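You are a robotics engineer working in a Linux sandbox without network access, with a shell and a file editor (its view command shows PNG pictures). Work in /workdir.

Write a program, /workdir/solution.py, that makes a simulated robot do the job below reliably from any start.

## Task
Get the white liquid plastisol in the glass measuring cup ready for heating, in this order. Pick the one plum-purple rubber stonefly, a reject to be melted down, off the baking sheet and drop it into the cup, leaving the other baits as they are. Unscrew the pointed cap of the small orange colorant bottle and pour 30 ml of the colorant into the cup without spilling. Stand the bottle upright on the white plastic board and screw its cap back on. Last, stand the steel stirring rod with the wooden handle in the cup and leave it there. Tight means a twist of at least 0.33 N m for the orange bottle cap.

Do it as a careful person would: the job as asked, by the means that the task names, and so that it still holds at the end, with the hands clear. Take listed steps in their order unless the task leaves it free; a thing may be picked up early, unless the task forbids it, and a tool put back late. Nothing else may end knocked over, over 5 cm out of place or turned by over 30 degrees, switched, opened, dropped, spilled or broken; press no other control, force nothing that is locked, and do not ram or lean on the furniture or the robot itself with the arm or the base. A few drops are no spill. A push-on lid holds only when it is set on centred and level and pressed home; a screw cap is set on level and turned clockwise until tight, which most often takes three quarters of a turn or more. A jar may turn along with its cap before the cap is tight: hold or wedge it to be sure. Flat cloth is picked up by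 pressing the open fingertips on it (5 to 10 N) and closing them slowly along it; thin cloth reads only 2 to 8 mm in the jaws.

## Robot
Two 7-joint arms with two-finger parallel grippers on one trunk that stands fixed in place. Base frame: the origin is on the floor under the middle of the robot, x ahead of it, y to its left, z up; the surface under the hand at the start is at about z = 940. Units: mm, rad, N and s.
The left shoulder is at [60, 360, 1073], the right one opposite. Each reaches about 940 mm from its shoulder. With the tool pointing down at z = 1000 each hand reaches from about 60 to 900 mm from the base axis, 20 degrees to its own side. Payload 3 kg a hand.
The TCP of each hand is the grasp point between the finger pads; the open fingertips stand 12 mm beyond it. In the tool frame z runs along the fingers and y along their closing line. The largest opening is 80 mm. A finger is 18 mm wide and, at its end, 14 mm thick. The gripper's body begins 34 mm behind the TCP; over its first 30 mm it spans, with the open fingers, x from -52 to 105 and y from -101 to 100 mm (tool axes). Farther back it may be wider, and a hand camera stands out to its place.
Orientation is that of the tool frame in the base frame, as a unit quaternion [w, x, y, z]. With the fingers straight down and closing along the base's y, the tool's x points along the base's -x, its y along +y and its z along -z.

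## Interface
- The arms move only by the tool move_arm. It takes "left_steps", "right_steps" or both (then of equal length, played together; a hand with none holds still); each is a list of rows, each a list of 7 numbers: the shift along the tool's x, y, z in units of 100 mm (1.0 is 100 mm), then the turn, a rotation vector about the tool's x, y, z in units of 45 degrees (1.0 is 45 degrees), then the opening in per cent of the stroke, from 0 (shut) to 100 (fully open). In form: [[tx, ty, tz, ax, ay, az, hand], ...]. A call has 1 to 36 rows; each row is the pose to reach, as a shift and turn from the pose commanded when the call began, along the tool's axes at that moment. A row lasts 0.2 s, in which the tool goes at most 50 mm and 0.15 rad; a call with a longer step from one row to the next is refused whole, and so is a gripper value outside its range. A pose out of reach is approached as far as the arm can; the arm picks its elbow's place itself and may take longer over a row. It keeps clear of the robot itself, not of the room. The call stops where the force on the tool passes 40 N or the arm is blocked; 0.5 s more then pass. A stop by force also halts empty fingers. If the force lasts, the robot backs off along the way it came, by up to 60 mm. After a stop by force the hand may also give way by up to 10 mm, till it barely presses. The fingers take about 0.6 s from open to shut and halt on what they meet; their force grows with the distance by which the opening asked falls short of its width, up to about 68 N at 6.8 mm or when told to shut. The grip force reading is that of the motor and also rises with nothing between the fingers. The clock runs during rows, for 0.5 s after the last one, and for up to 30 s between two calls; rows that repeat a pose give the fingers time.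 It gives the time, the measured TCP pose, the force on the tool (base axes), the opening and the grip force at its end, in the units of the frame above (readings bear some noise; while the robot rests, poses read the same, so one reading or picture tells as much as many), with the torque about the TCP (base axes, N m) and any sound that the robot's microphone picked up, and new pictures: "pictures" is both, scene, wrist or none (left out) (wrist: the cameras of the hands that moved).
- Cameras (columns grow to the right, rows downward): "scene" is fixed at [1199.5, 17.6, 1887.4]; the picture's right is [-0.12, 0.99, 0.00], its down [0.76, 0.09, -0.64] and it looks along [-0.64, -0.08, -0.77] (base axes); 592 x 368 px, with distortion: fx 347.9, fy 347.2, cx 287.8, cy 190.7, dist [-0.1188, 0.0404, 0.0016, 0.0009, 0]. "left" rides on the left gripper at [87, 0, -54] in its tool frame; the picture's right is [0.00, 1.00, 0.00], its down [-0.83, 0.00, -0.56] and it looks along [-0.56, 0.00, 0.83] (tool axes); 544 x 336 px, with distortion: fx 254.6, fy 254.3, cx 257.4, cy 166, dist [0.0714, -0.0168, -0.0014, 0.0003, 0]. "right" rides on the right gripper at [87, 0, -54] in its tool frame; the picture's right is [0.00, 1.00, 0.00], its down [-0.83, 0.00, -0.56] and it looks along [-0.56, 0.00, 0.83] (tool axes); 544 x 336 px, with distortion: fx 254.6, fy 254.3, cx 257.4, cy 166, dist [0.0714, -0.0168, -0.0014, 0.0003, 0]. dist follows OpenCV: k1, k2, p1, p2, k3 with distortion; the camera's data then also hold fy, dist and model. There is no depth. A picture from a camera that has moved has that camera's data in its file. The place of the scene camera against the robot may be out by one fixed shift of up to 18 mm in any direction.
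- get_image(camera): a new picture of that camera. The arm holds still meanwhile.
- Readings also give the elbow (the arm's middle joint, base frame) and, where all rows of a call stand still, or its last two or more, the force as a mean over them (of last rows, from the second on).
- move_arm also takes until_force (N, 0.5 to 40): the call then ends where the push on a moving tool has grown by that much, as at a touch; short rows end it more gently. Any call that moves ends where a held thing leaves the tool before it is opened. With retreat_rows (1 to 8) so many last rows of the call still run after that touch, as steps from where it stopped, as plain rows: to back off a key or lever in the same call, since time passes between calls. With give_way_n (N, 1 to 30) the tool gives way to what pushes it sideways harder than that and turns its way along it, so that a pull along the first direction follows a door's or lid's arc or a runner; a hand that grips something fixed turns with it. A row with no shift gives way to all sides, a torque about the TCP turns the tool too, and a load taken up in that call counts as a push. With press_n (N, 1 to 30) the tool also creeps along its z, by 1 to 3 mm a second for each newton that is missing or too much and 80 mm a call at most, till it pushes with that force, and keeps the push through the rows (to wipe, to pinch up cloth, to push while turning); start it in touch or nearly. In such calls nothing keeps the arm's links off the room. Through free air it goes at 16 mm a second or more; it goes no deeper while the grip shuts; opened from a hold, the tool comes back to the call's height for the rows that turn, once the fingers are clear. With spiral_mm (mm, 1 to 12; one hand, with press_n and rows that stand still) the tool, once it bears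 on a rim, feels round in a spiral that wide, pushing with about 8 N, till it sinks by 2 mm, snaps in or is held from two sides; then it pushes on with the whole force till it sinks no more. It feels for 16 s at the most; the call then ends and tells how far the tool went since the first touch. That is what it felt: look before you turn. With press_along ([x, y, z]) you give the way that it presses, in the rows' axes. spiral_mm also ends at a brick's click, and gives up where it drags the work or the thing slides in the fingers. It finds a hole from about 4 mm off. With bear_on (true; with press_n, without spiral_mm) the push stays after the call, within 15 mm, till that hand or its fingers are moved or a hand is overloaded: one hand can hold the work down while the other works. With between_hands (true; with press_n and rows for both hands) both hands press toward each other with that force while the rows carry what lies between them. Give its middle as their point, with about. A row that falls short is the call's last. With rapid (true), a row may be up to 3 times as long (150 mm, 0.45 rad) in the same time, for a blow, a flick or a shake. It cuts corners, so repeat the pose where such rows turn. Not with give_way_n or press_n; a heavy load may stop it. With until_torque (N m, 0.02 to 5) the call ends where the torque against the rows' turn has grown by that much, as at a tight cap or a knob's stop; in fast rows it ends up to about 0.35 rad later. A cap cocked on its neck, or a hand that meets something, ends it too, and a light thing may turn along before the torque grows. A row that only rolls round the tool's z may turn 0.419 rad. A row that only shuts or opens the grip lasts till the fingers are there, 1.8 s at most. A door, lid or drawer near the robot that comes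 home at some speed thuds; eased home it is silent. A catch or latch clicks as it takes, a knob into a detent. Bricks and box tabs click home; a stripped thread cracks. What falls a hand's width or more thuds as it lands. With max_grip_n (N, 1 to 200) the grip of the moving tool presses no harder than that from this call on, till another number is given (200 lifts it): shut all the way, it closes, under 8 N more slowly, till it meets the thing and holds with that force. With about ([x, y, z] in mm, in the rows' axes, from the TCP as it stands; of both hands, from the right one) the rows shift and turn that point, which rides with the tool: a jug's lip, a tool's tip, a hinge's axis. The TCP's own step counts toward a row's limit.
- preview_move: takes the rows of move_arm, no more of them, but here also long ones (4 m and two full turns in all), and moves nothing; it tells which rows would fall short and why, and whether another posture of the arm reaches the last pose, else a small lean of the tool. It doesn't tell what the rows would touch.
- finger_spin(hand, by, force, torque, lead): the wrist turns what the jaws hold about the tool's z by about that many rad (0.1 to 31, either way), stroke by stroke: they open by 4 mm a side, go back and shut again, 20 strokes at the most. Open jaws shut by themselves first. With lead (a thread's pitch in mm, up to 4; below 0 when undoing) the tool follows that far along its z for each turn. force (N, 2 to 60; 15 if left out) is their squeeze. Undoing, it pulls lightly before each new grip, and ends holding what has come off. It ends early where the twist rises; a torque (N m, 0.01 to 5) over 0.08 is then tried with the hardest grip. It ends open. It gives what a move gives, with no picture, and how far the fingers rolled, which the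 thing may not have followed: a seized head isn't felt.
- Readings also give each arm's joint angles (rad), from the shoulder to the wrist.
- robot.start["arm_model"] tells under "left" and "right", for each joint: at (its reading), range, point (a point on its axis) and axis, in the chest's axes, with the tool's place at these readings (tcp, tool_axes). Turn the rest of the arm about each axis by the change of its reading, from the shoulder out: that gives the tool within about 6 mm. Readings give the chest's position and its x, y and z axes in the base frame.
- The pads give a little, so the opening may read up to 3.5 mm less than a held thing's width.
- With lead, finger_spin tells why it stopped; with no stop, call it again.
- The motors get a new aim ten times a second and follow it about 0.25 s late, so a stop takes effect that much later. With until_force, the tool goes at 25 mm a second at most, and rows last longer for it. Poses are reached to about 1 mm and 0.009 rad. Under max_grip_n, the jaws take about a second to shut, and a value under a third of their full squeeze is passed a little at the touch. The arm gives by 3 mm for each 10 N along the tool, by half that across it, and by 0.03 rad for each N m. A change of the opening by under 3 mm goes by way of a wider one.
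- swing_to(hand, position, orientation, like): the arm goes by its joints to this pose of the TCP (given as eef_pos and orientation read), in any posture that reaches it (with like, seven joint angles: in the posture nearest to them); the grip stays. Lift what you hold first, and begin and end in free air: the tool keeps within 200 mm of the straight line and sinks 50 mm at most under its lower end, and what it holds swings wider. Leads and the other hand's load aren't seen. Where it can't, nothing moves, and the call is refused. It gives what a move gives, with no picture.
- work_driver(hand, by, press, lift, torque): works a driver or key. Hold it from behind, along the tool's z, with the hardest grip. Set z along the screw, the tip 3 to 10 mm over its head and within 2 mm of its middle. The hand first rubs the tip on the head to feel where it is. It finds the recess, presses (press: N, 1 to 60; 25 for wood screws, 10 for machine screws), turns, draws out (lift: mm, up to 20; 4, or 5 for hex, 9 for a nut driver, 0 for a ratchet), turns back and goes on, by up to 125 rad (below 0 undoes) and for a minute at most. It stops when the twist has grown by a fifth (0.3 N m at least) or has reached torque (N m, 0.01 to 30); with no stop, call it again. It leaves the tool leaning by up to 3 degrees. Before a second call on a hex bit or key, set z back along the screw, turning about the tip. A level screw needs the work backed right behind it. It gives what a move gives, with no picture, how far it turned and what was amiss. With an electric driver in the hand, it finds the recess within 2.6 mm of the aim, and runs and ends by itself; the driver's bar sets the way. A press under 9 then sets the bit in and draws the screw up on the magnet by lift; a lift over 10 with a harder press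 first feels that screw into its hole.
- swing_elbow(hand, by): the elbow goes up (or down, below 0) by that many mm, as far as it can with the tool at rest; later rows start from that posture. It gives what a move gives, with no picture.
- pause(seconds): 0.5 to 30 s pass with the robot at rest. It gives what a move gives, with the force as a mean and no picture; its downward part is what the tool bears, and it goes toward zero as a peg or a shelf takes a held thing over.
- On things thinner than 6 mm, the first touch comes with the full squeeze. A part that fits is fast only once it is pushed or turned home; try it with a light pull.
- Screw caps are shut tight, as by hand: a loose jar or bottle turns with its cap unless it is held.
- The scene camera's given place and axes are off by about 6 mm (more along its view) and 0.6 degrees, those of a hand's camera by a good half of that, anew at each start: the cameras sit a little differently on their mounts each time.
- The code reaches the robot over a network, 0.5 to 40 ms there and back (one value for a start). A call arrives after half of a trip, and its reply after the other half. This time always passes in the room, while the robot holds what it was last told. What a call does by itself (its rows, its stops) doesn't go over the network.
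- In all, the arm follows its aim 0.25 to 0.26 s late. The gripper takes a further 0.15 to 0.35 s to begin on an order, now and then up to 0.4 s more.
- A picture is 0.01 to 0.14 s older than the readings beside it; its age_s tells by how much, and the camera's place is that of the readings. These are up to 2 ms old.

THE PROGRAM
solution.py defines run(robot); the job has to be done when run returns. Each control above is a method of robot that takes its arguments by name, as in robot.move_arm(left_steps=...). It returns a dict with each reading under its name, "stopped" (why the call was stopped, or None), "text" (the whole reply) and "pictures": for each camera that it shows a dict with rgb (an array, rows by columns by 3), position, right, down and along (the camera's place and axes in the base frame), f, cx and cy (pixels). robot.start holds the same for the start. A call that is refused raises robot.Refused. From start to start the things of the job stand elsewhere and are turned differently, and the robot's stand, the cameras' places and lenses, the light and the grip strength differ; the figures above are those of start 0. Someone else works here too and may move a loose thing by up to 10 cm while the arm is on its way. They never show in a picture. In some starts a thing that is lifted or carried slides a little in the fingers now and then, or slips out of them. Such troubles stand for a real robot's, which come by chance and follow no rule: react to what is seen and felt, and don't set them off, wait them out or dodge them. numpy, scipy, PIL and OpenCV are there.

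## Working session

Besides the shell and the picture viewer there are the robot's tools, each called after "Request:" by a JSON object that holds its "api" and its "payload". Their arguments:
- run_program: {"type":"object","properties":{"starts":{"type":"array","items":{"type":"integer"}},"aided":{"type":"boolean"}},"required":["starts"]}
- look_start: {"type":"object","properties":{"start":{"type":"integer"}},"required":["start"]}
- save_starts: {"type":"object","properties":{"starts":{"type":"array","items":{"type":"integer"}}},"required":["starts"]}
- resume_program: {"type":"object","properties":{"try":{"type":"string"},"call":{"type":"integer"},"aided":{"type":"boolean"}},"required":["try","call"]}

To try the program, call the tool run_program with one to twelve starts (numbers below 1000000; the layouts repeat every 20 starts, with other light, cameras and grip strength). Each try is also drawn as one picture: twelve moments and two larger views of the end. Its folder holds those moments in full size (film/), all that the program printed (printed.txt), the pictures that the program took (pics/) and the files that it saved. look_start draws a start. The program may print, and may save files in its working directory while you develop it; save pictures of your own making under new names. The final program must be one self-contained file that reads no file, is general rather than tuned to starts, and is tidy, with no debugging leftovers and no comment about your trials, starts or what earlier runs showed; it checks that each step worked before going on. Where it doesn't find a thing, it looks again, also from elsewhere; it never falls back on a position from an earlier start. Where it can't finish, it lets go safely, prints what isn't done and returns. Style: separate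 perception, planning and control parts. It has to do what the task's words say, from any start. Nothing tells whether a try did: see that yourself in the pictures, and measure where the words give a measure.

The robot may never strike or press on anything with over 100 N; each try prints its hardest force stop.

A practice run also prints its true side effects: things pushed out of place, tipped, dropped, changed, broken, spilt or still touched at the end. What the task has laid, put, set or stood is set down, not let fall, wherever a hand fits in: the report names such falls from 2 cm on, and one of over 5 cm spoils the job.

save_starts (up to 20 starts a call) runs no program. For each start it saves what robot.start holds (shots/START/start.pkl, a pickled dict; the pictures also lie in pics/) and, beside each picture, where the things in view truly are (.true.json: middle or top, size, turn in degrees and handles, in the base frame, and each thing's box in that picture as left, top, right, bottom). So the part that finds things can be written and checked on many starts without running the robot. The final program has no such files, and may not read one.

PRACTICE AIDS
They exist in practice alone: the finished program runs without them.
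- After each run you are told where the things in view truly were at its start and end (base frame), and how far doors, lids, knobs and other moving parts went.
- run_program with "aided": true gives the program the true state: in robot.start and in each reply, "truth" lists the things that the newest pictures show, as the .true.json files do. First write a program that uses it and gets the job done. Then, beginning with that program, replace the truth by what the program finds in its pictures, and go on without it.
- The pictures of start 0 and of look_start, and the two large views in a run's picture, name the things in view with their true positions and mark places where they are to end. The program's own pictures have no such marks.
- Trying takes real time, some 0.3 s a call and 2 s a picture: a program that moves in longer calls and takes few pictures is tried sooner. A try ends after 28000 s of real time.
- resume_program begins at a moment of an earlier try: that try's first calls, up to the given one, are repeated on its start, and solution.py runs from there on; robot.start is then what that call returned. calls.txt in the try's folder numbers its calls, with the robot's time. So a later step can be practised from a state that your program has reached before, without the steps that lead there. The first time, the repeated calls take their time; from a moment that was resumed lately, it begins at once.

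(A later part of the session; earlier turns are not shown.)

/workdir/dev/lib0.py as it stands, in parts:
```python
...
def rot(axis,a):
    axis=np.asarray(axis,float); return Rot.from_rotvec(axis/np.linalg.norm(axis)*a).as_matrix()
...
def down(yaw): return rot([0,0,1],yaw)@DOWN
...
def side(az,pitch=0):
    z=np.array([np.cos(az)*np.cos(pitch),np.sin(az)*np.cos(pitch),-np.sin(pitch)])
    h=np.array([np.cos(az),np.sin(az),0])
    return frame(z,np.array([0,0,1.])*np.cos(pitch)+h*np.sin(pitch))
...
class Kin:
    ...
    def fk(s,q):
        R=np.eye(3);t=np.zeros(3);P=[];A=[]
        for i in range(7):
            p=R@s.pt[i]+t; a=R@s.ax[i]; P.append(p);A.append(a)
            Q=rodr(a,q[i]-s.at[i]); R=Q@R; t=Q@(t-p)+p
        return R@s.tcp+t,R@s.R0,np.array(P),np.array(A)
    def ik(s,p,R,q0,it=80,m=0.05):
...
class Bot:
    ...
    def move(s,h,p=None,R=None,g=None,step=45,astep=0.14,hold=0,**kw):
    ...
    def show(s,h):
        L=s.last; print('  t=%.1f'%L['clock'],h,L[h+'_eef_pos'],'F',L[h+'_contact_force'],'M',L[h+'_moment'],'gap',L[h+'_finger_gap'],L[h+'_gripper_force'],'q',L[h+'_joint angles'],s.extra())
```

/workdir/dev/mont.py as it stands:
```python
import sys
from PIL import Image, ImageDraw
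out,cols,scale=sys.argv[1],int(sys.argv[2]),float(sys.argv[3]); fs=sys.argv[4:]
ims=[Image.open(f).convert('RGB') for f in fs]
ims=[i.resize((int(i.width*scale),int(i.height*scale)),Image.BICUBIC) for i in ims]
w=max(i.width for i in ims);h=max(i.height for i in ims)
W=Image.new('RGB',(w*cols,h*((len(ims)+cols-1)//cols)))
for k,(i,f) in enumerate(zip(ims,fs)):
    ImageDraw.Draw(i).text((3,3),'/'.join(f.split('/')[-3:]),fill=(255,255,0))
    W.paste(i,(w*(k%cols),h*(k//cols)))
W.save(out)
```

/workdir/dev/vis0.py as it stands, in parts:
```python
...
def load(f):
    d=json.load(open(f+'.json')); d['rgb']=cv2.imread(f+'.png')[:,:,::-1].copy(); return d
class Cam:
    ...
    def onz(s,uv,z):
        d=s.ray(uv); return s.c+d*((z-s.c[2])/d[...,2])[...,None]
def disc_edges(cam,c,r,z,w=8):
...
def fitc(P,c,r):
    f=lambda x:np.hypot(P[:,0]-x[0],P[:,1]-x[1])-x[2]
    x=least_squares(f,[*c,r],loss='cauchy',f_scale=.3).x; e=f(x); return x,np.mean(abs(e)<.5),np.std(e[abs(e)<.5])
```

```bash
cd /workdir; cat > dev/k2.py <<'E'
import sys; sys.path.insert(0,'/workdir/dev')
from lib0 import *
import pickle,json
def truth(s):
    T={}
    for c in ['scene','left','right']:
        for t in json.load(open(f'/workdir/shots/{s}/pics/000_{c}.true.json'))['things']: T[t['name']]=t
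    return T
def u(a): a=np.radians(a); return np.array([np.cos(a),np.sin(a)])
HAND=np.array([[0,y,z,26] for y in np.linspace(-78,78,7) for z in (-56,-80)]+[[-33,0,-54,22],[87,0,-56,21],[55,0,-75,12],[0,-62,-122,28],[0,70,-112,24]]+[[0,0,z,45] for z in (-135,-165,-207,-245)],float)
def spheres(K,q,sg):
    p,R,P,A=K.fk(q); W=P[4]; s=A[5]*sg; f=A[4]*sg; E=P[3]
    S=[np.c_[p+HAND[:,:3]@R.T,HAND[:,3]]]
    L=[(W,56),((W+P[6])/2,50),(W+s*80,56),(W+s*88-f*55,40),(W+s*80-f*110,36),(W+s*45-f*165,48),(W-f*215,58),(W-f*270,58),(W-f*330,60),(E,75)]
    S.append(np.array([[*c,r] for c,r in L])); return np.vstack(S)
def cyl(S,c,r,top):
    a=np.hypot(S[:,0]-c[0],S[:,1]-c[1])-r; b=S[:,2]-top
    return (np.hypot(np.maximum(a,0),np.maximum(b,0))+np.minimum(np.maximum(a,b),0)-S[:,3]).min()
if __name__=='__main__':
  for s in range(20):
    st=pickle.load(open(f'/workdir/shots/{s}/start.pkl','rb')); K=Kin(st,'left'); T=truth(s)
    cu=T['measuring cup']; d=u(cu['yaw']); c=np.array(cu['centre'][:2])+d*16; bd=np.array(T['white board']['top'][:2]); tub=np.array(T['plum stonefly']['centre'][:2])+[-1,-128]
    res=[]
    for al in (-95,-60):
      for ac in (-55,0,55):
        sp=bd+u(-45)*al+u(45)*ac
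        for az in range(-110,30,10):
            R=side(np.radians(az),np.radians(3)); p=np.r_[sp,1006]
            sg=1 if az<-40 else -1
            q=K.ik(p,R,np.array([0.7,0.8,0.0,1.3,2.3*sg,0.7,0.5*sg]),it=40,m=0.1)
            if q is None or q[3]<0.62: continue
            S=spheres(K,q,-1)
            c1=min(cyl(S,c,57,1056),cyl(S,c+d*40,27,1056),cyl(S,c-d*80,20,1050),cyl(S,tub,57,1005))
            c2=min(cyl(S,c,100,1056),cyl(S,tub,57,1005))
            res.append((c1,c2,al,ac,az,(S[19:,2]-S[19:,3]).min(),q))
    for nm,f in (('pos',lambda r:r[4]<-40),('neg',lambda r:r[4]>=-40)):
        rr=sorted([r for r in res if f(r)],key=lambda r:-r[0])
        r=rr[0]; print(s,nm,'best %.0f (nohandle %.0f) al %d ac %d az %d low %.0f'%r[:6],r[6].round(2),end=' | ' if nm=='pos' else '\n')
E
time python3 dev/k2.py
```

```text
0 pos best 44 (nohandle 6) al -60 ac 55 az -50 low 968 [ 0.7   1.11 -0.03  0.8   2.56  0.34  0.57] | 0 neg best 6 (nohandle -37) al -60 ac 55 az -30 low 968 [ 0.65  1.12  0.02  0.76 -2.64  0.3  -0.49]
1 pos best 40 (nohandle 2) al -60 ac 55 az -50 low 968 [0.66 0.84 0.01 1.26 2.7  0.52 0.37] | 1 neg best 3 (nohandle -40) al -60 ac 55 az -20 low 968 [ 0.72  0.84 -0.03  1.28 -2.47  0.59 -0.54]
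2 pos best 60 (nohandle 52) al -60 ac -55 az -70 low 968 [0.71 0.83 0.05 1.31 2.32 0.67 0.64] | 2 neg best 46 (nohandle 34) al -60 ac 55 az -30 low 968 [ 1.04  0.93 -0.53  1.21 -2.76  0.4   0.08]
3 pos best -15 (nohandle -25) al -60 ac -55 az -80 low 968 [0.72 1.1  0.   0.89 1.97 0.74 1.  ] | 3 neg best 88 (nohandle 45) al -95 ac -55 az 10 low 924 [ 0.94  1.14  0.07  0.84 -1.75  1.19 -1.15]
4 pos best 76 (nohandle 39) al -95 ac -55 az -70 low 968 [0.72 0.89 0.04 1.21 2.29 0.64 0.68] | 4 neg best 61 (nohandle 45) al -60 ac -55 az -40 low 968 [ 0.94  1.12 -0.32  0.77 -2.76  0.24 -0.08]
5 pos best 61 (nohandle 18) al -60 ac -55 az -70 low 968 [0.71 0.83 0.05 1.31 2.32 0.67 0.63] | 5 neg best 91 (nohandle 51) al -95 ac -55 az 20 low 932 [ 0.99  1.02  0.06  1.04 -1.66  1.4  -1.08]
6 pos best 70 (nohandle 38) al -60 ac -55 az -70 low 968 [0.71 0.83 0.05 1.31 2.32 0.67 0.64] | 6 neg best 58 (nohandle 15) al -60 ac 55 az -30 low 968 [ 1.04  0.93 -0.53  1.21 -2.76  0.4   0.08]
7 pos best 45 (nohandle 12) al -60 ac 55 az -50 low 968 [ 0.61  0.87 -0.01  1.22  2.58  0.54  0.49] | 7 neg best 107 (nohandle 67) al -95 ac -55 az 20 low 936 [ 0.93  0.98  0.04  1.12 -1.69  1.33 -1.04]
8 pos best 47 (nohandle 33) al -60 ac 55 az -50 low 968 [0.66 0.84 0.01 1.26 2.7  0.52 0.37] | 8 neg best 2 (nohandle -41) al -95 ac -55 az 20 low 932 [ 0.99  1.02  0.06  1.04 -1.66  1.4  -1.08]
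9 pos best 48 (nohandle 6) al -60 ac 0 az -60 low 968 [0.59 0.68 0.03 1.57 2.46 0.73 0.5 ] | 9 neg best 63 (nohandle 27) al -60 ac -55 az 20 low 941 [ 0.94  0.91  0.04  1.23 -1.69  1.34 -1.  ]
10 pos best 65 (nohandle 26) al -95 ac 0 az -60 low 968 [0.7  0.88 0.02 1.2  2.47 0.56 0.55] | 10 neg best 44 (nohandle 31) al -60 ac -55 az -40 low 968 [ 0.94  1.12 -0.31  0.77 -2.76  0.24 -0.09]
11 pos best 97 (nohandle 54) al -60 ac -55 az -60 low 968 [0.74 0.82 0.05 1.3  2.61 0.55 0.41] | 11 neg best 88 (nohandle 57) al -95 ac -55 az 20 low 932 [ 0.99  1.02  0.06  1.04 -1.66  1.4  -1.08]
12 pos best 25 (nohandle 13) al -60 ac -55 az -110 low 968 [ 0.51  0.98 -0.01  1.11  1.61  1.42  1.05] | 12 neg best 128 (nohandle 85) al -95 ac -55 az 20 low 951 [ 0.94  0.79  0.04  1.43 -1.7   1.36 -0.92]
13 pos best 90 (nohandle 47) al -60 ac 0 az -50 low 968 [0.66 0.84 0.01 1.26 2.71 0.52 0.36] | 13 neg best 67 (nohandle 24) al -60 ac 0 az -30 low 968 [ 0.91  0.87 -0.32  1.23 -2.76  0.44 -0.09]
14 pos best 51 (nohandle 45) al -60 ac -55 az -70 low 968 [0.63 0.68 0.04 1.58 2.31 0.8  0.59] | 14 neg best 124 (nohandle 85) al -60 ac -55 az 20 low 941 [ 0.94  0.91  0.04  1.23 -1.69  1.34 -1.  ]
15 pos best 43 (nohandle 1) al -60 ac -55 az -70 low 968 [0.66 0.84 0.02 1.3  2.24 0.72 0.71] | 15 neg best 68 (nohandle 38) al -95 ac -55 az 20 low 936 [ 0.93  0.98  0.04  1.12 -1.69  1.33 -1.04]
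16 pos best 55 (nohandle 12) al -60 ac 0 az -60 low 968 [0.68 0.82 0.03 1.31 2.5  0.59 0.51] | 16 neg best 38 (nohandle 11) al -95 ac -55 az 20 low 932 [ 0.99  1.03  0.06  1.04 -1.66  1.4  -1.08]
17 pos best 45 (nohandle 23) al -60 ac 55 az -50 low 968 [0.65 0.84 0.01 1.26 2.7  0.52 0.37] | 17 neg best 12 (nohandle -28) al -60 ac 55 az -10 low 968 [ 0.75  0.86 -0.02  1.27 -2.21  0.73 -0.74]
18 pos best 23 (nohandle -11) al -60 ac -55 az -70 low 968 [0.76 1.06 0.01 0.93 2.18 0.57 0.84] | 18 neg best 46 (nohandle 5) al -95 ac -55 az 10 low 924 [ 0.94  1.14  0.07  0.84 -1.75  1.19 -1.15]
19 pos best 58 (nohandle 15) al -60 ac 0 az -60 low 968 [0.68 0.82 0.03 1.31 2.5  0.59 0.51] | 19 neg best 31 (nohandle -3) al -60 ac 55 az -20 low 968 [ 0.72  0.84 -0.03  1.28 -2.47  0.59 -0.54]
real	0m20.317s
user	0m19.312s
sys	0m0.591s
```

```bash
cd /workdir && cat >> dev/lib0.py <<'E'
import time as _t
class Timed:
    def __init__(s,r): s._r=r; s.start=r.start; s.Refused=r.Refused; s.log=[]; s.c=r.start['clock']
    def __getattr__(s,n):
        f=getattr(s._r,n)
        def g(**k):
            t=_t.time(); r=f(**k); c=r.get('clock',s.c); s.log.append('%s %.1f/%.1f/%d'%(n[:5],_t.time()-t,c-s.c,len(r.get('pictures',{})))); s.c=c; return r
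        return g
def T(r,n):
    for t in r.get('truth',[]):
        if t['name']==n: return t
def Ts(r,n):
    t=T(r,n); return t and (t.get('centre'),t['yaw'],t.get('tilt'))
E
cat > solution.py <<'E'
import sys,time,pickle; sys.path.insert(0,'/workdir/dev')
from lib0 import *
def run(robot):
    robot=Timed(robot)
    b=Bot(robot)
    p,R=b.cmd['right']
    b.move('right',p+[0,0,40],step=15)
    b.move('right',R=down(np.radians(120)),astep=.4)
    b.move('right',[640,-400,1250]); b.show('right')
    cup=np.array([459.6,-60,0])
    az=np.radians(-125); h=np.array([np.cos(az),np.sin(az),0])
    def pose(th,z=None,back=0):
        R=side(az,np.radians(th)); t=np.radians(th)
        p=cup-h*back-R@np.array([69,0,9.]); p[2]=z or max(1102,1072+57*np.cos(t)+22*np.sin(t))
        return p,R
    def weigh():
        w=[robot.pause(seconds=30)['left_mean force'][2] for k in range(4)]; print('W',w,np.mean(w))
    def views():
        for th,z,bk in ((25,1150,140),(55,1260,90),(78,1250,0),(78,1102,0)):
            b.move('left',*pose(th,z,bk),hold=2,pictures='wrist')
    b.move('left',b.cmd['left'][0]+[0,0,40])
    views(); weigh()
    for th in (83,85,87,88,88,88,89,89):
        b.move('left',*pose(th),astep=0.02,hold=4,pictures='wrist'); print(th,b.last['clock'])
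    b.move('left',*pose(78),astep=.1,hold=2,pictures='wrist')
    weigh(); views()
    b.move('left',*pose(0,1170,60))
    sp=np.array([778,-297])+np.array([.7071,-.7071])*-70+np.array([.7071,.7071])*40
    R=side(np.radians(-52),np.radians(0))
    b.move('left',[*sp,1120],R,pictures='wrist'); b.show('left')
    b.move('left',[*sp,1020]); b.show('left')
    b.move('left',[*sp,1000],until_force=4,pictures='both'); b.show('left'); print(Ts(b.last,'orange colorant bottle'))
    print(robot.log)
E
```

```text
(no output)
```

Request:
{"api": "resume_program", "payload": {"try": "004_start0", "call": 23, "aided": true}}

```text
start 0: the program ran to its end; ended at 340 s after 33 calls; force stops 0; side effects: dropper orange is still touched; dropper orange/cap is still touched; picture: runs/006_start0/film.png
truly, at the start (base frame, mm): plum stonefly middle [739.0, 183.0, 947.0], turned 37.0 degrees; measuring cup middle [469.0, -47.0, 998.0], turned -126.0 degrees; orange colorant bottle middle [546.0, 64.0, 1003.0], turned 126.0 degrees; white board top [778.0, -297.0, 950.0], turned -45.0 degrees; stirring rod middle [374.0, 105.0, 948.0], turned 45.0 degrees; orange bottle cap middle [546.0, 64.0, 1080.0], turned 126.0 degrees; black stonefly middle [675.0, 321.0, 947.0], turned 10.0 degrees; tub lid middle [738.0, 55.0, 999.0], turned -45.0 degrees; black stonefly middle [695.0, 357.0, 947.0], turned 5.0 degrees; brown stonefly middle [737.0, 324.0, 947.0], turned 125.0 degrees; brown stonefly middle [761.0, 288.0, 947.0], turned 105.0 degrees
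truly, at the end (base frame, mm): plum stonefly middle [739.0, 183.0, 947.0], turned 37.0 degrees; measuring cup middle [469.0, -47.0, 998.0], turned -126.0 degrees; orange colorant bottle middle [756.0, -220.0, 1014.0], turned -165.0 degrees; white board top [778.0, -297.0, 950.0], turned -45.0 degrees; stirring rod middle [374.0, 105.0, 948.0], turned 45.0 degrees; orange bottle cap middle [640.0, -400.0, 1260.0], turned 171.0 degrees; plastic board middle [778.0, -297.0, 945.0], turned -45.0 degrees; tool drawer middle [856.0, -309.0, 835.0], slid to 0.0 (shut 0.0, open 300.0); olive grub middle [874.0, -4.0, 949.0], turned -43.0 degrees; olive grub middle [888.0, 10.0, 949.0], turned -44.0 degrees; tub lid middle [738.0, 55.0, 999.0], turned -45.0 degrees; amber grub middle [807.0, 46.0, 949.0]; plastisol puck middle [738.0, 55.0, 967.0], turned -45.0 degrees; bait tub middle [738.0, 55.0, 974.0], turned -45.0 degrees; olive grub middle [903.0, 23.0, 949.0], turned -43.0 degrees; olive grub middle [832.0, 60.0, 949.0], turned -43.0 degrees
truly, parts that move: hook drawer slides from 0 (shut) to 300 (open) mm: 0 at the start, 0 to 0 on the way, 0 at the end; tool drawer slides from 0 (shut) to 300 (open) mm: 0 at the start, 0 to 0 on the way, 0 at the end
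  t=56.5 right [639.6, -401.0, 1251.2] F [0.6, 0.3, 0.0] M [0.02, -0.01, -0.01] gap 22.8 66.5 q [-0.225, 0.082, 0.164, 1.504, -0.012, 1.557, -2.162] ["right joints allow a turn about the tool's z of: [4.189, -1.396]"]
W [-1.03, -1.07, -1.06, -1.11] -1.0675000000000001
83 189.5
85 191.2
87 193.0
88 194.5
88 196.1
88 197.6
89 199.2
89 200.7
W [-1.0, -1.01, -0.97, -0.98] -0.9899999999999999
  t=337.0 left [757.1, -220.5, 1120.0] F [0.2, 0.2, -2.2] M [-0.02, 0.0, -0.01] gap 42.3 63.8 q [0.679, 0.916, 0.056, 0.894, 2.433, 0.3, 0.639] ["left joints allow a turn about the tool's z of: [4.887, -1.92]"]
  t=338.3 left [756.8, -220.0, 1020.4] F [0.4, 0.7, -0.5] M [0.01, 0.04, 0.04] gap 42.3 63.6 q [0.679, 0.998, 0.014, 0.979, 2.627, 0.459, 0.456] ["left joints allow a turn about the tool's z of: [4.538, -2.443]"]
MOVE stopped/short stopped in row 1 (left hand): the force on the tool changed by as much as was asked; the commanded pose now lies on the row's line, as far along as the tool got [ 756.4 -220.2 1007.9] [ 756.787 -219.219 1000.   ] ["left joints allow a turn about the tool's z of: [4.363, -2.443]", "stopped in row 1 (left hand): the force on the tool changed by as much as was asked; the commanded pose now lies on the row's line, as far along as the tool got"]
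  t=339.8 left [756.4, -220.2, 1007.9] F [-0.5, 1.2, -1.2] M [-0.02, 0.0, -0.01] gap 42.3 63.8 q [0.675, 1.016, 0.017, 0.977, 2.639, 0.473, 0.438] ["left joints allow a turn about the tool's z of: [4.363, -2.443]", "stopped in row 1 (left hand): the force on the tool changed by as much as was asked; the commanded pose now lies on the row's line, as far along as the tool got"]
([756.0, -220.0, 1014.0], -165.0, 1)
['move_ 2.9/1.2/0', 'move_ 4.6/1.6/0', 'move_ 4.5/1.5/0', 'move_ 1.6/0.8/0', 'move_ 23.5/2.7/1', 'move_ 14.0/1.8/1', 'move_ 14.5/1.5/1', 'move_ 18.6/1.7/1', 'pause 138.4/30.6/0', 'pause 60.7/30.5/0', 'pause 64.5/30.5/0', 'pause 66.1/30.6/0', 'move_ 21.1/2.3/1', 'move_ 24.1/1.7/1', 'move_ 48.9/1.8/1', 'move_ 48.9/1.5/1', 'move_ 42.5/1.6/1', 'move_ 17.9/1.5/1', 'move_ 10.4/1.6/1', 'move_ 6.9/1.5/1', 'move_ 12.9/1.4/1', 'pause 125.5/30.5/0', 'pause 75.1/30.5/0', 'pause 80.9/30.5/0', 'pause 94.8/30.6/0', 'move_ 34.1/2.3/1', 'move_ 17.9/1.8/1', 'move_ 21.5/1.5/1', 'move_ 25.5/1.8/1', 'move_ 34.4/2.5/0', 'move_ 32.9/2.9/1', 'move_ 5.2/1.3/0', 'move_ 11.2/1.5/2']
```

```bash
cd /workdir; d=$(ls -d runs/* | tail -1); cut -c1-300 $d/printed.txt | head -20; ls $d/pics | grep png | tr '\n' ' '; tail -2 $d/calls.txt
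```

```text
  t=56.5 right [639.6, -401.0, 1251.2] F [0.6, 0.3, 0.0] M [0.02, -0.01, -0.01] gap 22.8 66.5 q [-0.225, 0.082, 0.164, 1.504, -0.012, 1.557, -2.162] ["right joints allow a turn about the tool's z of: [4.189, -1.396]"]
W [-1.03, -1.07, -1.06, -1.11] -1.0675000000000001
83 189.5
85 191.2
87 193.0
88 194.5
88 196.1
88 197.6
89 199.2
89 200.7
W [-1.0, -1.01, -0.97, -0.98] -0.9899999999999999
  t=337.0 left [757.1, -220.5, 1120.0] F [0.2, 0.2, -2.2] M [-0.02, 0.0, -0.01] gap 42.3 63.8 q [0.679, 0.916, 0.056, 0.894, 2.433, 0.3, 0.639] ["left joints allow a turn about the tool's z of: [4.887, -1.92]"]
  t=338.3 left [756.8, -220.0, 1020.4] F [0.4, 0.7, -0.5] M [0.01, 0.04, 0.04] gap 42.3 63.6 q [0.679, 0.998, 0.014, 0.979, 2.627, 0.459, 0.456] ["left joints allow a turn about the tool's z of: [4.538, -2.443]"]
MOVE stopped/short stopped in row 1 (left hand): the force on the tool changed by as much as was asked; the commanded pose now lies on the row's line, as far along as the tool got [ 756.4 -220.2 1007.9] [ 756.787 -219.219 1000.   ] ["left joints allow a turn about the tool's z of: [4.363, -2.443]", 
  t=339.8 left [756.4, -220.2, 1007.9] F [-0.5, 1.2, -1.2] M [-0.02, 0.0, -0.01] gap 42.3 63.8 q [0.675, 1.016, 0.017, 0.977, 2.639, 0.473, 0.438] ["left joints allow a turn about the tool's z of: [4.363, -2.443]", "stopped in row 1 (left hand): the force on the tool changed by as much as was asked;
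([756.0, -220.0, 1014.0], -165.0, 1)
['move_ 2.9/1.2/0', 'move_ 4.6/1.6/0', 'move_ 4.5/1.5/0', 'move_ 1.6/0.8/0', 'move_ 23.5/2.7/1', 'move_ 14.0/1.8/1', 'move_ 14.5/1.5/1', 'move_ 18.6/1.7/1', 'pause 138.4/30.6/0', 'pause 60.7/30.5/0', 'pause 64.5/30.5/0', 'pause 66.1/30.6/0', 'move_ 21.1/2.3/1', 'move_ 24.1/1.7/1', 'move_ 48.9/1.8/1'
028_right.png 034_left.png 035_left.png 036_left.png 038_left.png 047_left.png 048_left.png 049_left.png 050_left.png 051_left.png 052_left.png 054_left.png 055_left.png 056_left.png 065_left.png 066_left.png 067_left.png 068_left.png 070_left.png 072_left.png 072_scene.png 55 338.3 s move_arm
56 339.8 s move_arm
```

```bash
cd /workdir; d=runs/006_start0; cat > dev/t1.py <<'E'
import sys; sys.path.insert(0,'dev')
from vis0 import *
E={}
for n in ['034','035','036','038','047','048','049','050','051','052','054','055','056','065','066','067','068']:
    cam=Cam(load(f'runs/006_start0/pics/{n}_left'))
    c,r=[459,-60],42.2
    z=982
    for it in range(3):
        uv=disc_edges(cam,c,r,z,8 if it==0 else 4); x,fr,sd=fitc(cam.onz(uv,z),c,r); c,r=x[:2],x[2]
    E[n]=(cam,uv)
    print(n,cam.c,x,len(uv),'%.2f %.3f'%(fr,sd))
import pickle; pickle.dump(E,open('/tmp/E.pkl','wb'))
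E
python3 dev/t1.py;  python3 dev/mont.py /tmp/m.png 3 1 $d/pics/0{34,35,36,38,48,49,52,55,56,65,70,72}_left.png
```

```text
034 [ 569.4   93.8 1251. ] [468.65 -50.85  46.18] 33 0.45 0.234
035 [ 524.1   31.3 1353.3] [461.33 -58.67  41.75] 105 1.00 0.163
036 [ 458.   -63.8 1320.6] [459.68 -60.44  41.81] 180 0.87 0.126
038 [ 457.1  -63.5 1171. ] [458.64 -60.39  41.21] 103 1.00 0.091
047 [ 454.7  -69.4 1164.9] [458.76 -60.51  41.2 ] 97 0.93 0.083
048 [ 453.5  -71.2 1162.7] [458.69 -60.39  41.74] 99 0.86 0.146
049 [ 452.1  -72.7 1159.9] [458.65 -60.23  41.82] 105 0.84 0.168
050 [ 451.6  -73.6 1158.4] [458.63 -60.34  42.02] 107 0.86 0.106
051 [ 451.6  -73.6 1158.4] [458.66 -60.27  42.1 ] 108 0.78 0.180
052 [ 451.6  -73.5 1158.4] [458.71 -60.13  42.27] 108 0.82 0.172
054 [ 451.   -74.4 1157. ] [458.52 -60.35  42.3 ] 106 0.81 0.205
055 [ 451.   -74.4 1157. ] [458.52 -60.34  42.28] 106 0.79 0.200
056 [ 457.8  -64.7 1175.3] [458.68 -60.3   42.19] 102 0.97 0.172
065 [ 568.4   93.2 1251. ] [468.88 -48.09  47.89] 38 0.55 0.245
066 [ 524.3   30.7 1353.2] [460.5  -60.03  42.48] 107 0.96 0.196
067 [ 457.6  -64.3 1319.9] [459.65 -60.65  42.68] 166 0.90 0.205
068 [ 457.9  -64.5 1172.4] [458.6  -60.37  42.3 ] 102 0.98 0.178
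```

View /tmp/m.png

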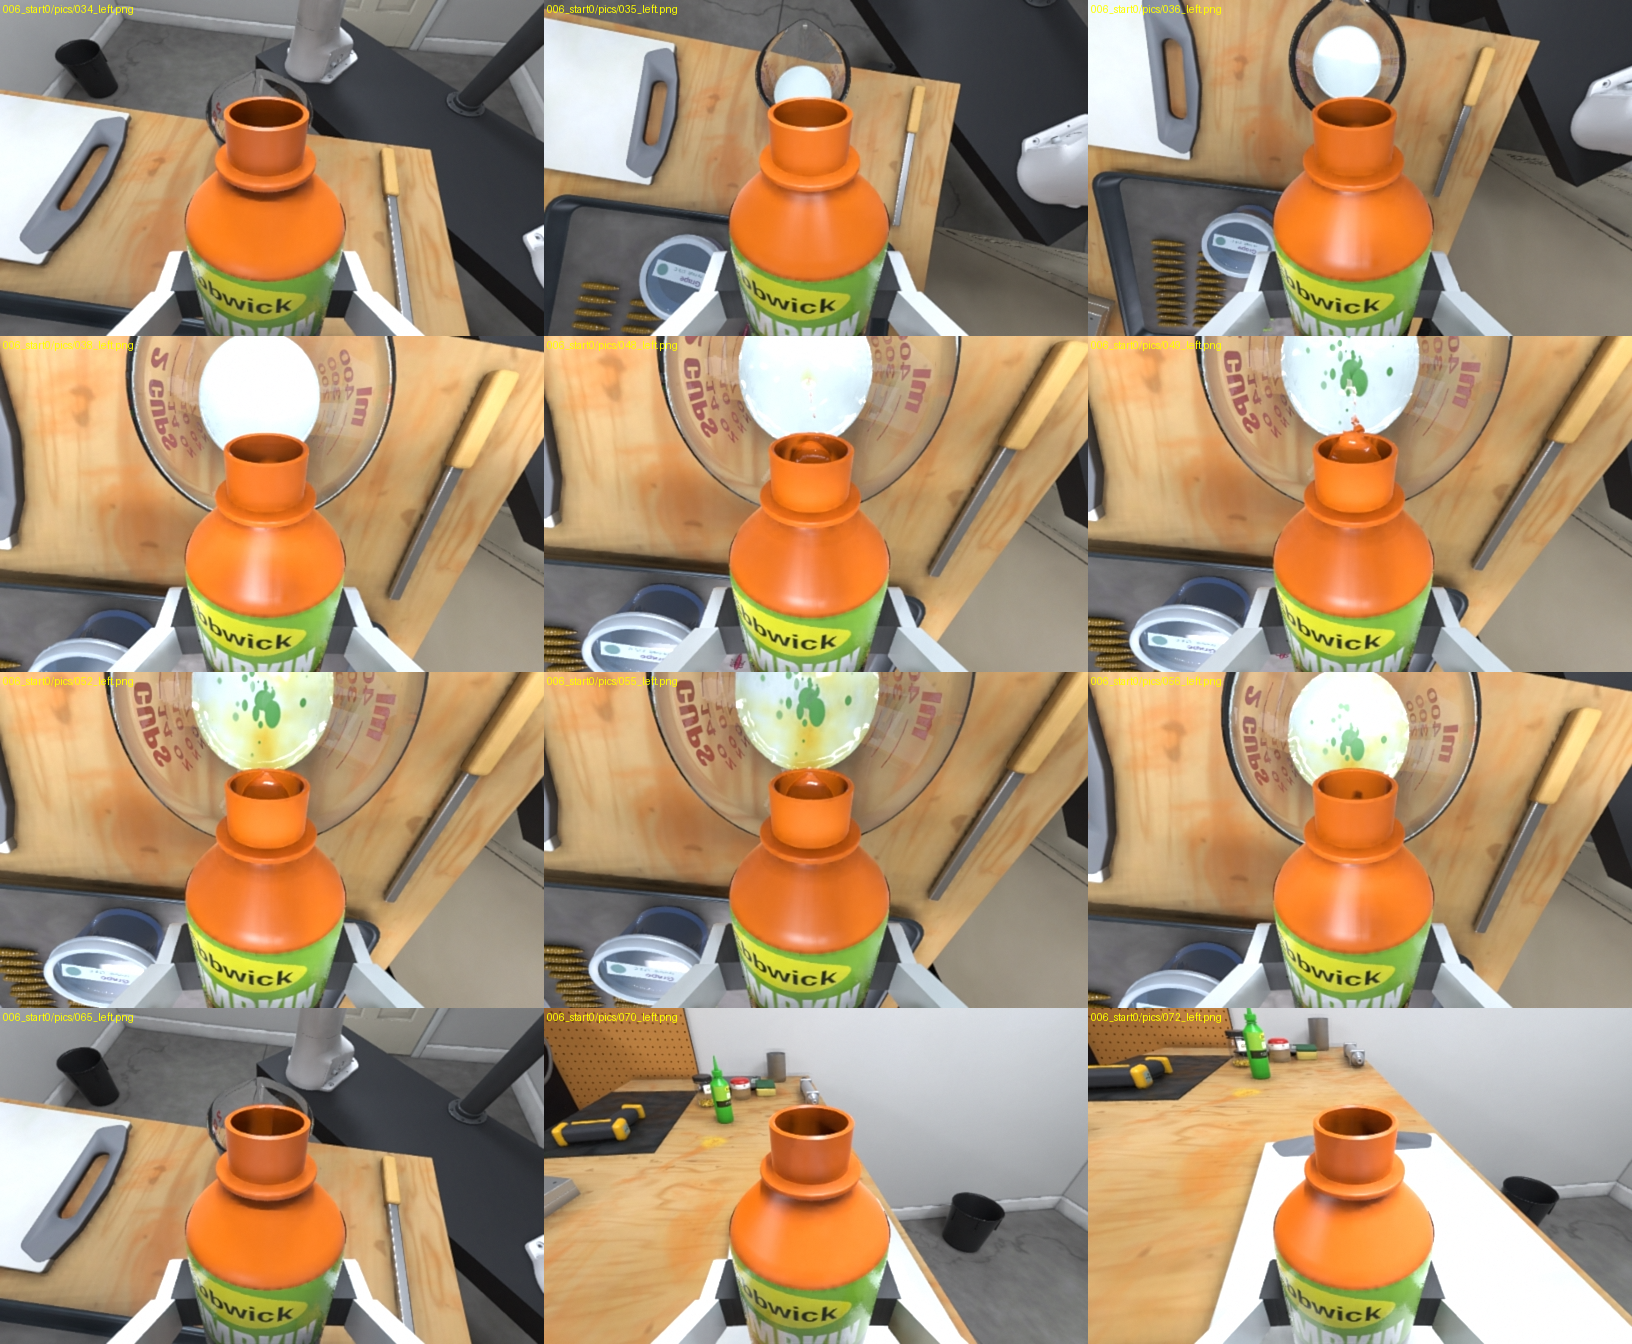

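```bash
cd /workdir; python3 -c "
from PIL import Image
d='runs/006_start0/pics/'
W=Image.new('RGB',(1600,880))
for k,n in enumerate(['038','048','055','068']):
    W.paste(Image.open(d+n+'_left.png').crop((165,0,365,110)).resize((800,440),Image.BICUBIC),(800*(k%2),440*(k//2)))
W.save('/tmp/m.png')"; cat > dev/t2.py <<'E'
import sys; sys.path.insert(0,'dev')
from vis0 import *
for n in ['039','054','059','062','064','066']:
    cam=Cam(load(f'runs/005_start0/pics/{n}_right'))
    c,r=[457.6,-64.9],41.5
    z=982
    for it in range(3):
        uv=disc_edges(cam,c,r,z,8 if it==0 else 4); x,fr,sd=fitc(cam.onz(uv,z),c,r); c,r=x[:2],x[2]
    print(n,cam.c,x,len(uv),'%.2f %.3f'%(fr,sd))
E
python3 dev/t2.py
```

```text
039 [ 423.3 -384.6 1215.2] [461.57 -64.3   41.08] 58 0.36 0.216
054 [ 423.3 -384.7 1215.1] [460.27 -61.5   39.22] 59 0.37 0.232
059 [ 423.3 -384.6 1215.1] [459.67 -62.39  38.75] 59 0.42 0.233
062 [ 423.3 -384.6 1215.1] [460.96 -59.75  39.36] 57 0.42 0.252
064 [ 423.3 -384.7 1215.1] [452.63 -70.43  42.8 ] 76 0.61 0.240
066 [ 423.4 -384.7 1215.1] [452.46 -70.93  42.98] 83 0.63 0.231
```

View /tmp/m.png

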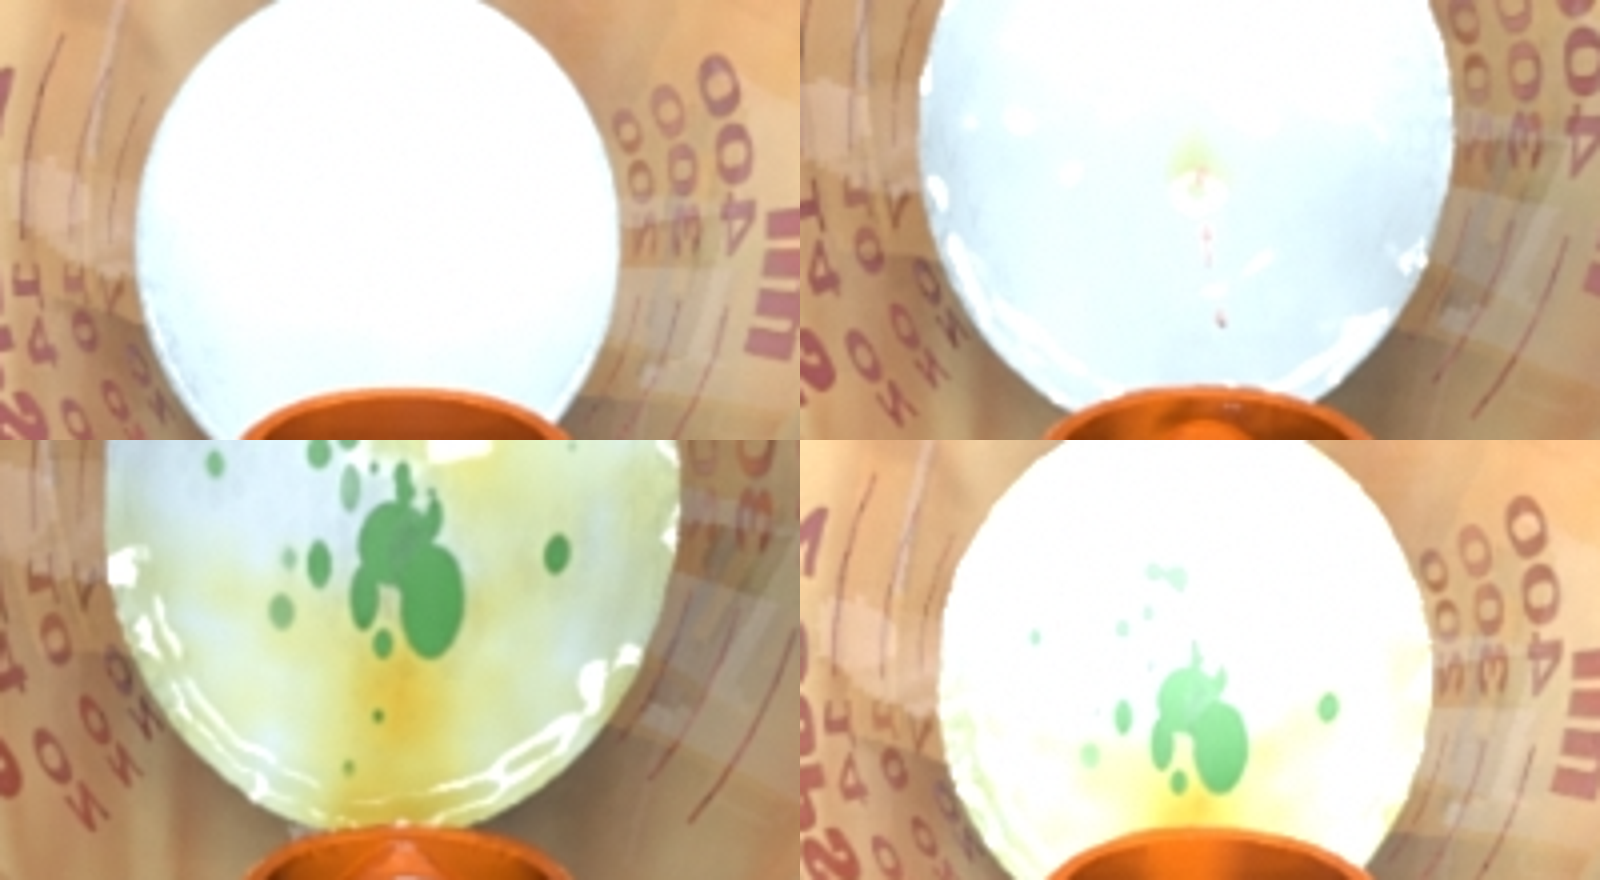

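```bash
cd /workdir && sed -n 29,34p runs/006_start0/calls.txt | tr '\n' ';'; cat > solution.py <<'E'
import sys,time,pickle; sys.path.insert(0,'/workdir/dev')
from lib0 import *
def run(robot):
    robot=Timed(robot)
    b=Bot(robot)
    cup=np.array([459.6,-60,0])
    az=np.radians(-125); h=np.array([np.cos(az),np.sin(az),0])
    def pose(th,z=None,back=0):
        R=side(az,np.radians(th)); t=np.radians(th)
        p=cup-h*back-R@np.array([69,0,9.]); p[2]=z or max(1102,1072+57*np.cos(t)+22*np.sin(t))
        return p,R
    def weigh(n):
        w=[robot.pause(seconds=30)['left_mean force'][2] for k in range(n)]; print('W',w,np.mean(w))
    a=np.radians(70); d=np.array([np.cos(a),np.sin(a),0])
    R=side(a,np.radians(135)); R=side(a,np.radians(45))@rot([0,0,1],np.pi)
    b.move('right',cup-d*200+[0,0,1130],R); b.show('right')
    b.move('right',cup-d*135+[0,0,1060],hold=2,pictures='wrist'); b.show('right')
    def pics(): robot.get_image(camera='right'); robot.get_image(camera='left')
    b.move('left',*pose(82),astep=.05)
    b.move('left',*pose(92),astep=0.02); print(b.last['clock']); robot.get_image(camera='right')
    for k in (1,2.5):
        print(robot.pause(seconds=k)['clock']); robot.get_image(camera='right')
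    robot.get_image(camera='left')
    b.move('left',*pose(78),astep=.1,hold=3); pics(); weigh(3); robot.get_image(camera='right')
    b.move('left',*pose(88),astep=.05)
    b.move('left',*pose(95),astep=0.02,hold=15); print(b.last['clock']); pics()
    b.move('left',*pose(78),astep=.1,hold=3); pics(); weigh(3); robot.get_image(camera='right')
    print(robot.log)
E
```

```text
29 61.8 s move_arm;30 63.3 s move_arm;31 65.0 s move_arm;32 95.6 s pause;33 126.1 s pause;34 156.6 s pause;
```

Request:
{"api": "resume_program", "payload": {"try": "006_start0", "call": 31, "aided": true}}

```text
start 0: the program ran to its end; ended at 270 s after 28 calls; force stops 0; side effects: dropper orange tipped; dropper orange is still touched; dropper orange/cap is still touched; picture: runs/007_start0/film.png
truly, at the start (base frame, mm): plum stonefly middle [739.0, 183.0, 947.0], turned 37.0 degrees; measuring cup middle [469.0, -47.0, 998.0], turned -126.0 degrees; orange colorant bottle middle [546.0, 64.0, 1003.0], turned 126.0 degrees; white board top [778.0, -297.0, 950.0], turned -45.0 degrees; stirring rod middle [374.0, 105.0, 948.0], turned 45.0 degrees; orange bottle cap middle [546.0, 64.0, 1080.0], turned 126.0 degrees; black stonefly middle [675.0, 321.0, 947.0], turned 10.0 degrees; tub lid middle [738.0, 55.0, 999.0], turned -45.0 degrees; black stonefly middle [695.0, 357.0, 947.0], turned 5.0 degrees; brown stonefly middle [737.0, 324.0, 947.0], turned 125.0 degrees; brown stonefly middle [761.0, 288.0, 947.0], turned 105.0 degrees
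truly, at the end (base frame, mm): plum stonefly middle [739.0, 183.0, 947.0], turned 37.0 degrees; measuring cup middle [469.0, -47.0, 998.0], turned -126.0 degrees; orange colorant bottle middle [497.0, -9.0, 1109.0], turned 140.0 degrees; white board top [778.0, -297.0, 950.0], turned -45.0 degrees; stirring rod middle [374.0, 105.0, 948.0], turned 45.0 degrees; orange bottle cap middle [413.0, -193.0, 1066.0], turned 129.0 degrees; tub lid middle [738.0, 55.0, 999.0], turned -45.0 degrees; hook drawer middle [553.0, -7.0, 835.0], slid to 0.0 (shut 0.0, open 300.0); plastisol puck middle [738.0, 55.0, 967.0], turned -45.0 degrees; bait tub middle [738.0, 55.0, 974.0], turned -45.0 degrees; amber grub middle [807.0, 46.0, 949.0]; baking sheet middle [788.0, 160.0, 952.0], turned -43.0 degrees; olive grub middle [832.0, 60.0, 949.0], turned -43.0 degrees; olive grub middle [846.0, 73.0, 949.0], turned -43.0 degrees; plastic board middle [778.0, -297.0, 945.0], turned -45.0 degrees; olive grub middle [863.0, 85.0, 949.0], turned -43.0 degrees
truly, parts that move: hook drawer slides from 0 (shut) to 300 (open) mm: 0 at the start, 0 to 0 on the way, 0 at the end
  t=67.6 right [392.5, -246.7, 1129.4] F [0.4, 0.2, 0.8] M [0.0, -0.01, 0.03] gap 22.7 66.1 q [-0.148, -0.876, 0.143, 2.8, 0.967, 1.141, -1.655] ["right joints allow a turn about the tool's z of: [3.84, -3.316]"]
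  t=69.2 right [414.9, -186.8, 1059.2] F [-0.8, -0.3, -0.1] M [-0.01, 0.01, -0.01] gap 22.7 66.4 q [-0.042, -0.663, 0.318, 2.826, 1.232, 0.869, -1.778] ["right joints allow a turn about the tool's z of: [3.84, -1.92]"]
72.4
74.0
77.1
W [-0.9, -0.9, -0.88] -0.8933333333333334
176.9
W [-0.74, -0.71, -0.74] -0.73
['move_ 44.5/2.6/0', 'move_ 29.3/1.6/1', 'move_ 20.1/0.9/0', 'move_ 99.5/2.3/0', 'get_i 6.3/0.0/1', 'pause 109.7/1.6/0', 'get_i 5.1/0.0/1', 'pause 76.2/3.1/0', 'get_i 3.0/0.0/1', 'get_i 1.9/0.0/1', 'move_ 15.3/1.8/0', 'get_i 2.3/0.0/1', 'get_i 1.9/0.0/1', 'pause 127.5/30.6/0', 'pause 136.7/30.5/0', 'pause 139.3/30.6/0', 'get_i 3.6/0.0/1', 'move_ 19.3/1.3/0', 'move_ 102.7/5.0/0', 'get_i 3.2/0.0/1', 'get_i 2.3/0.0/1', 'move_ 20.8/1.8/0', 'get_i 2.5/0.0/1', 'get_i 2.0/0.0/1', 'pause 127.9/30.6/0', 'pause 105.6/30.6/0', 'pause 61.8/30.5/0', 'get_i 1.5/0.0/1']
```

```bash
cd /workdir; d=$(ls -d runs/* | tail -1); ls $d/pics | grep png | tr '\n' ' '; python3 dev/mont.py /tmp/m.png 3 1 $(ls $d/pics/*.png | tail -n +2)
```

```text
039_left.png 041_right.png 045_right.png 047_right.png 050_right.png 051_left.png 053_right.png 054_left.png 061_right.png 064_right.png 065_left.png 067_right.png 068_left.png 075_right.png 
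```

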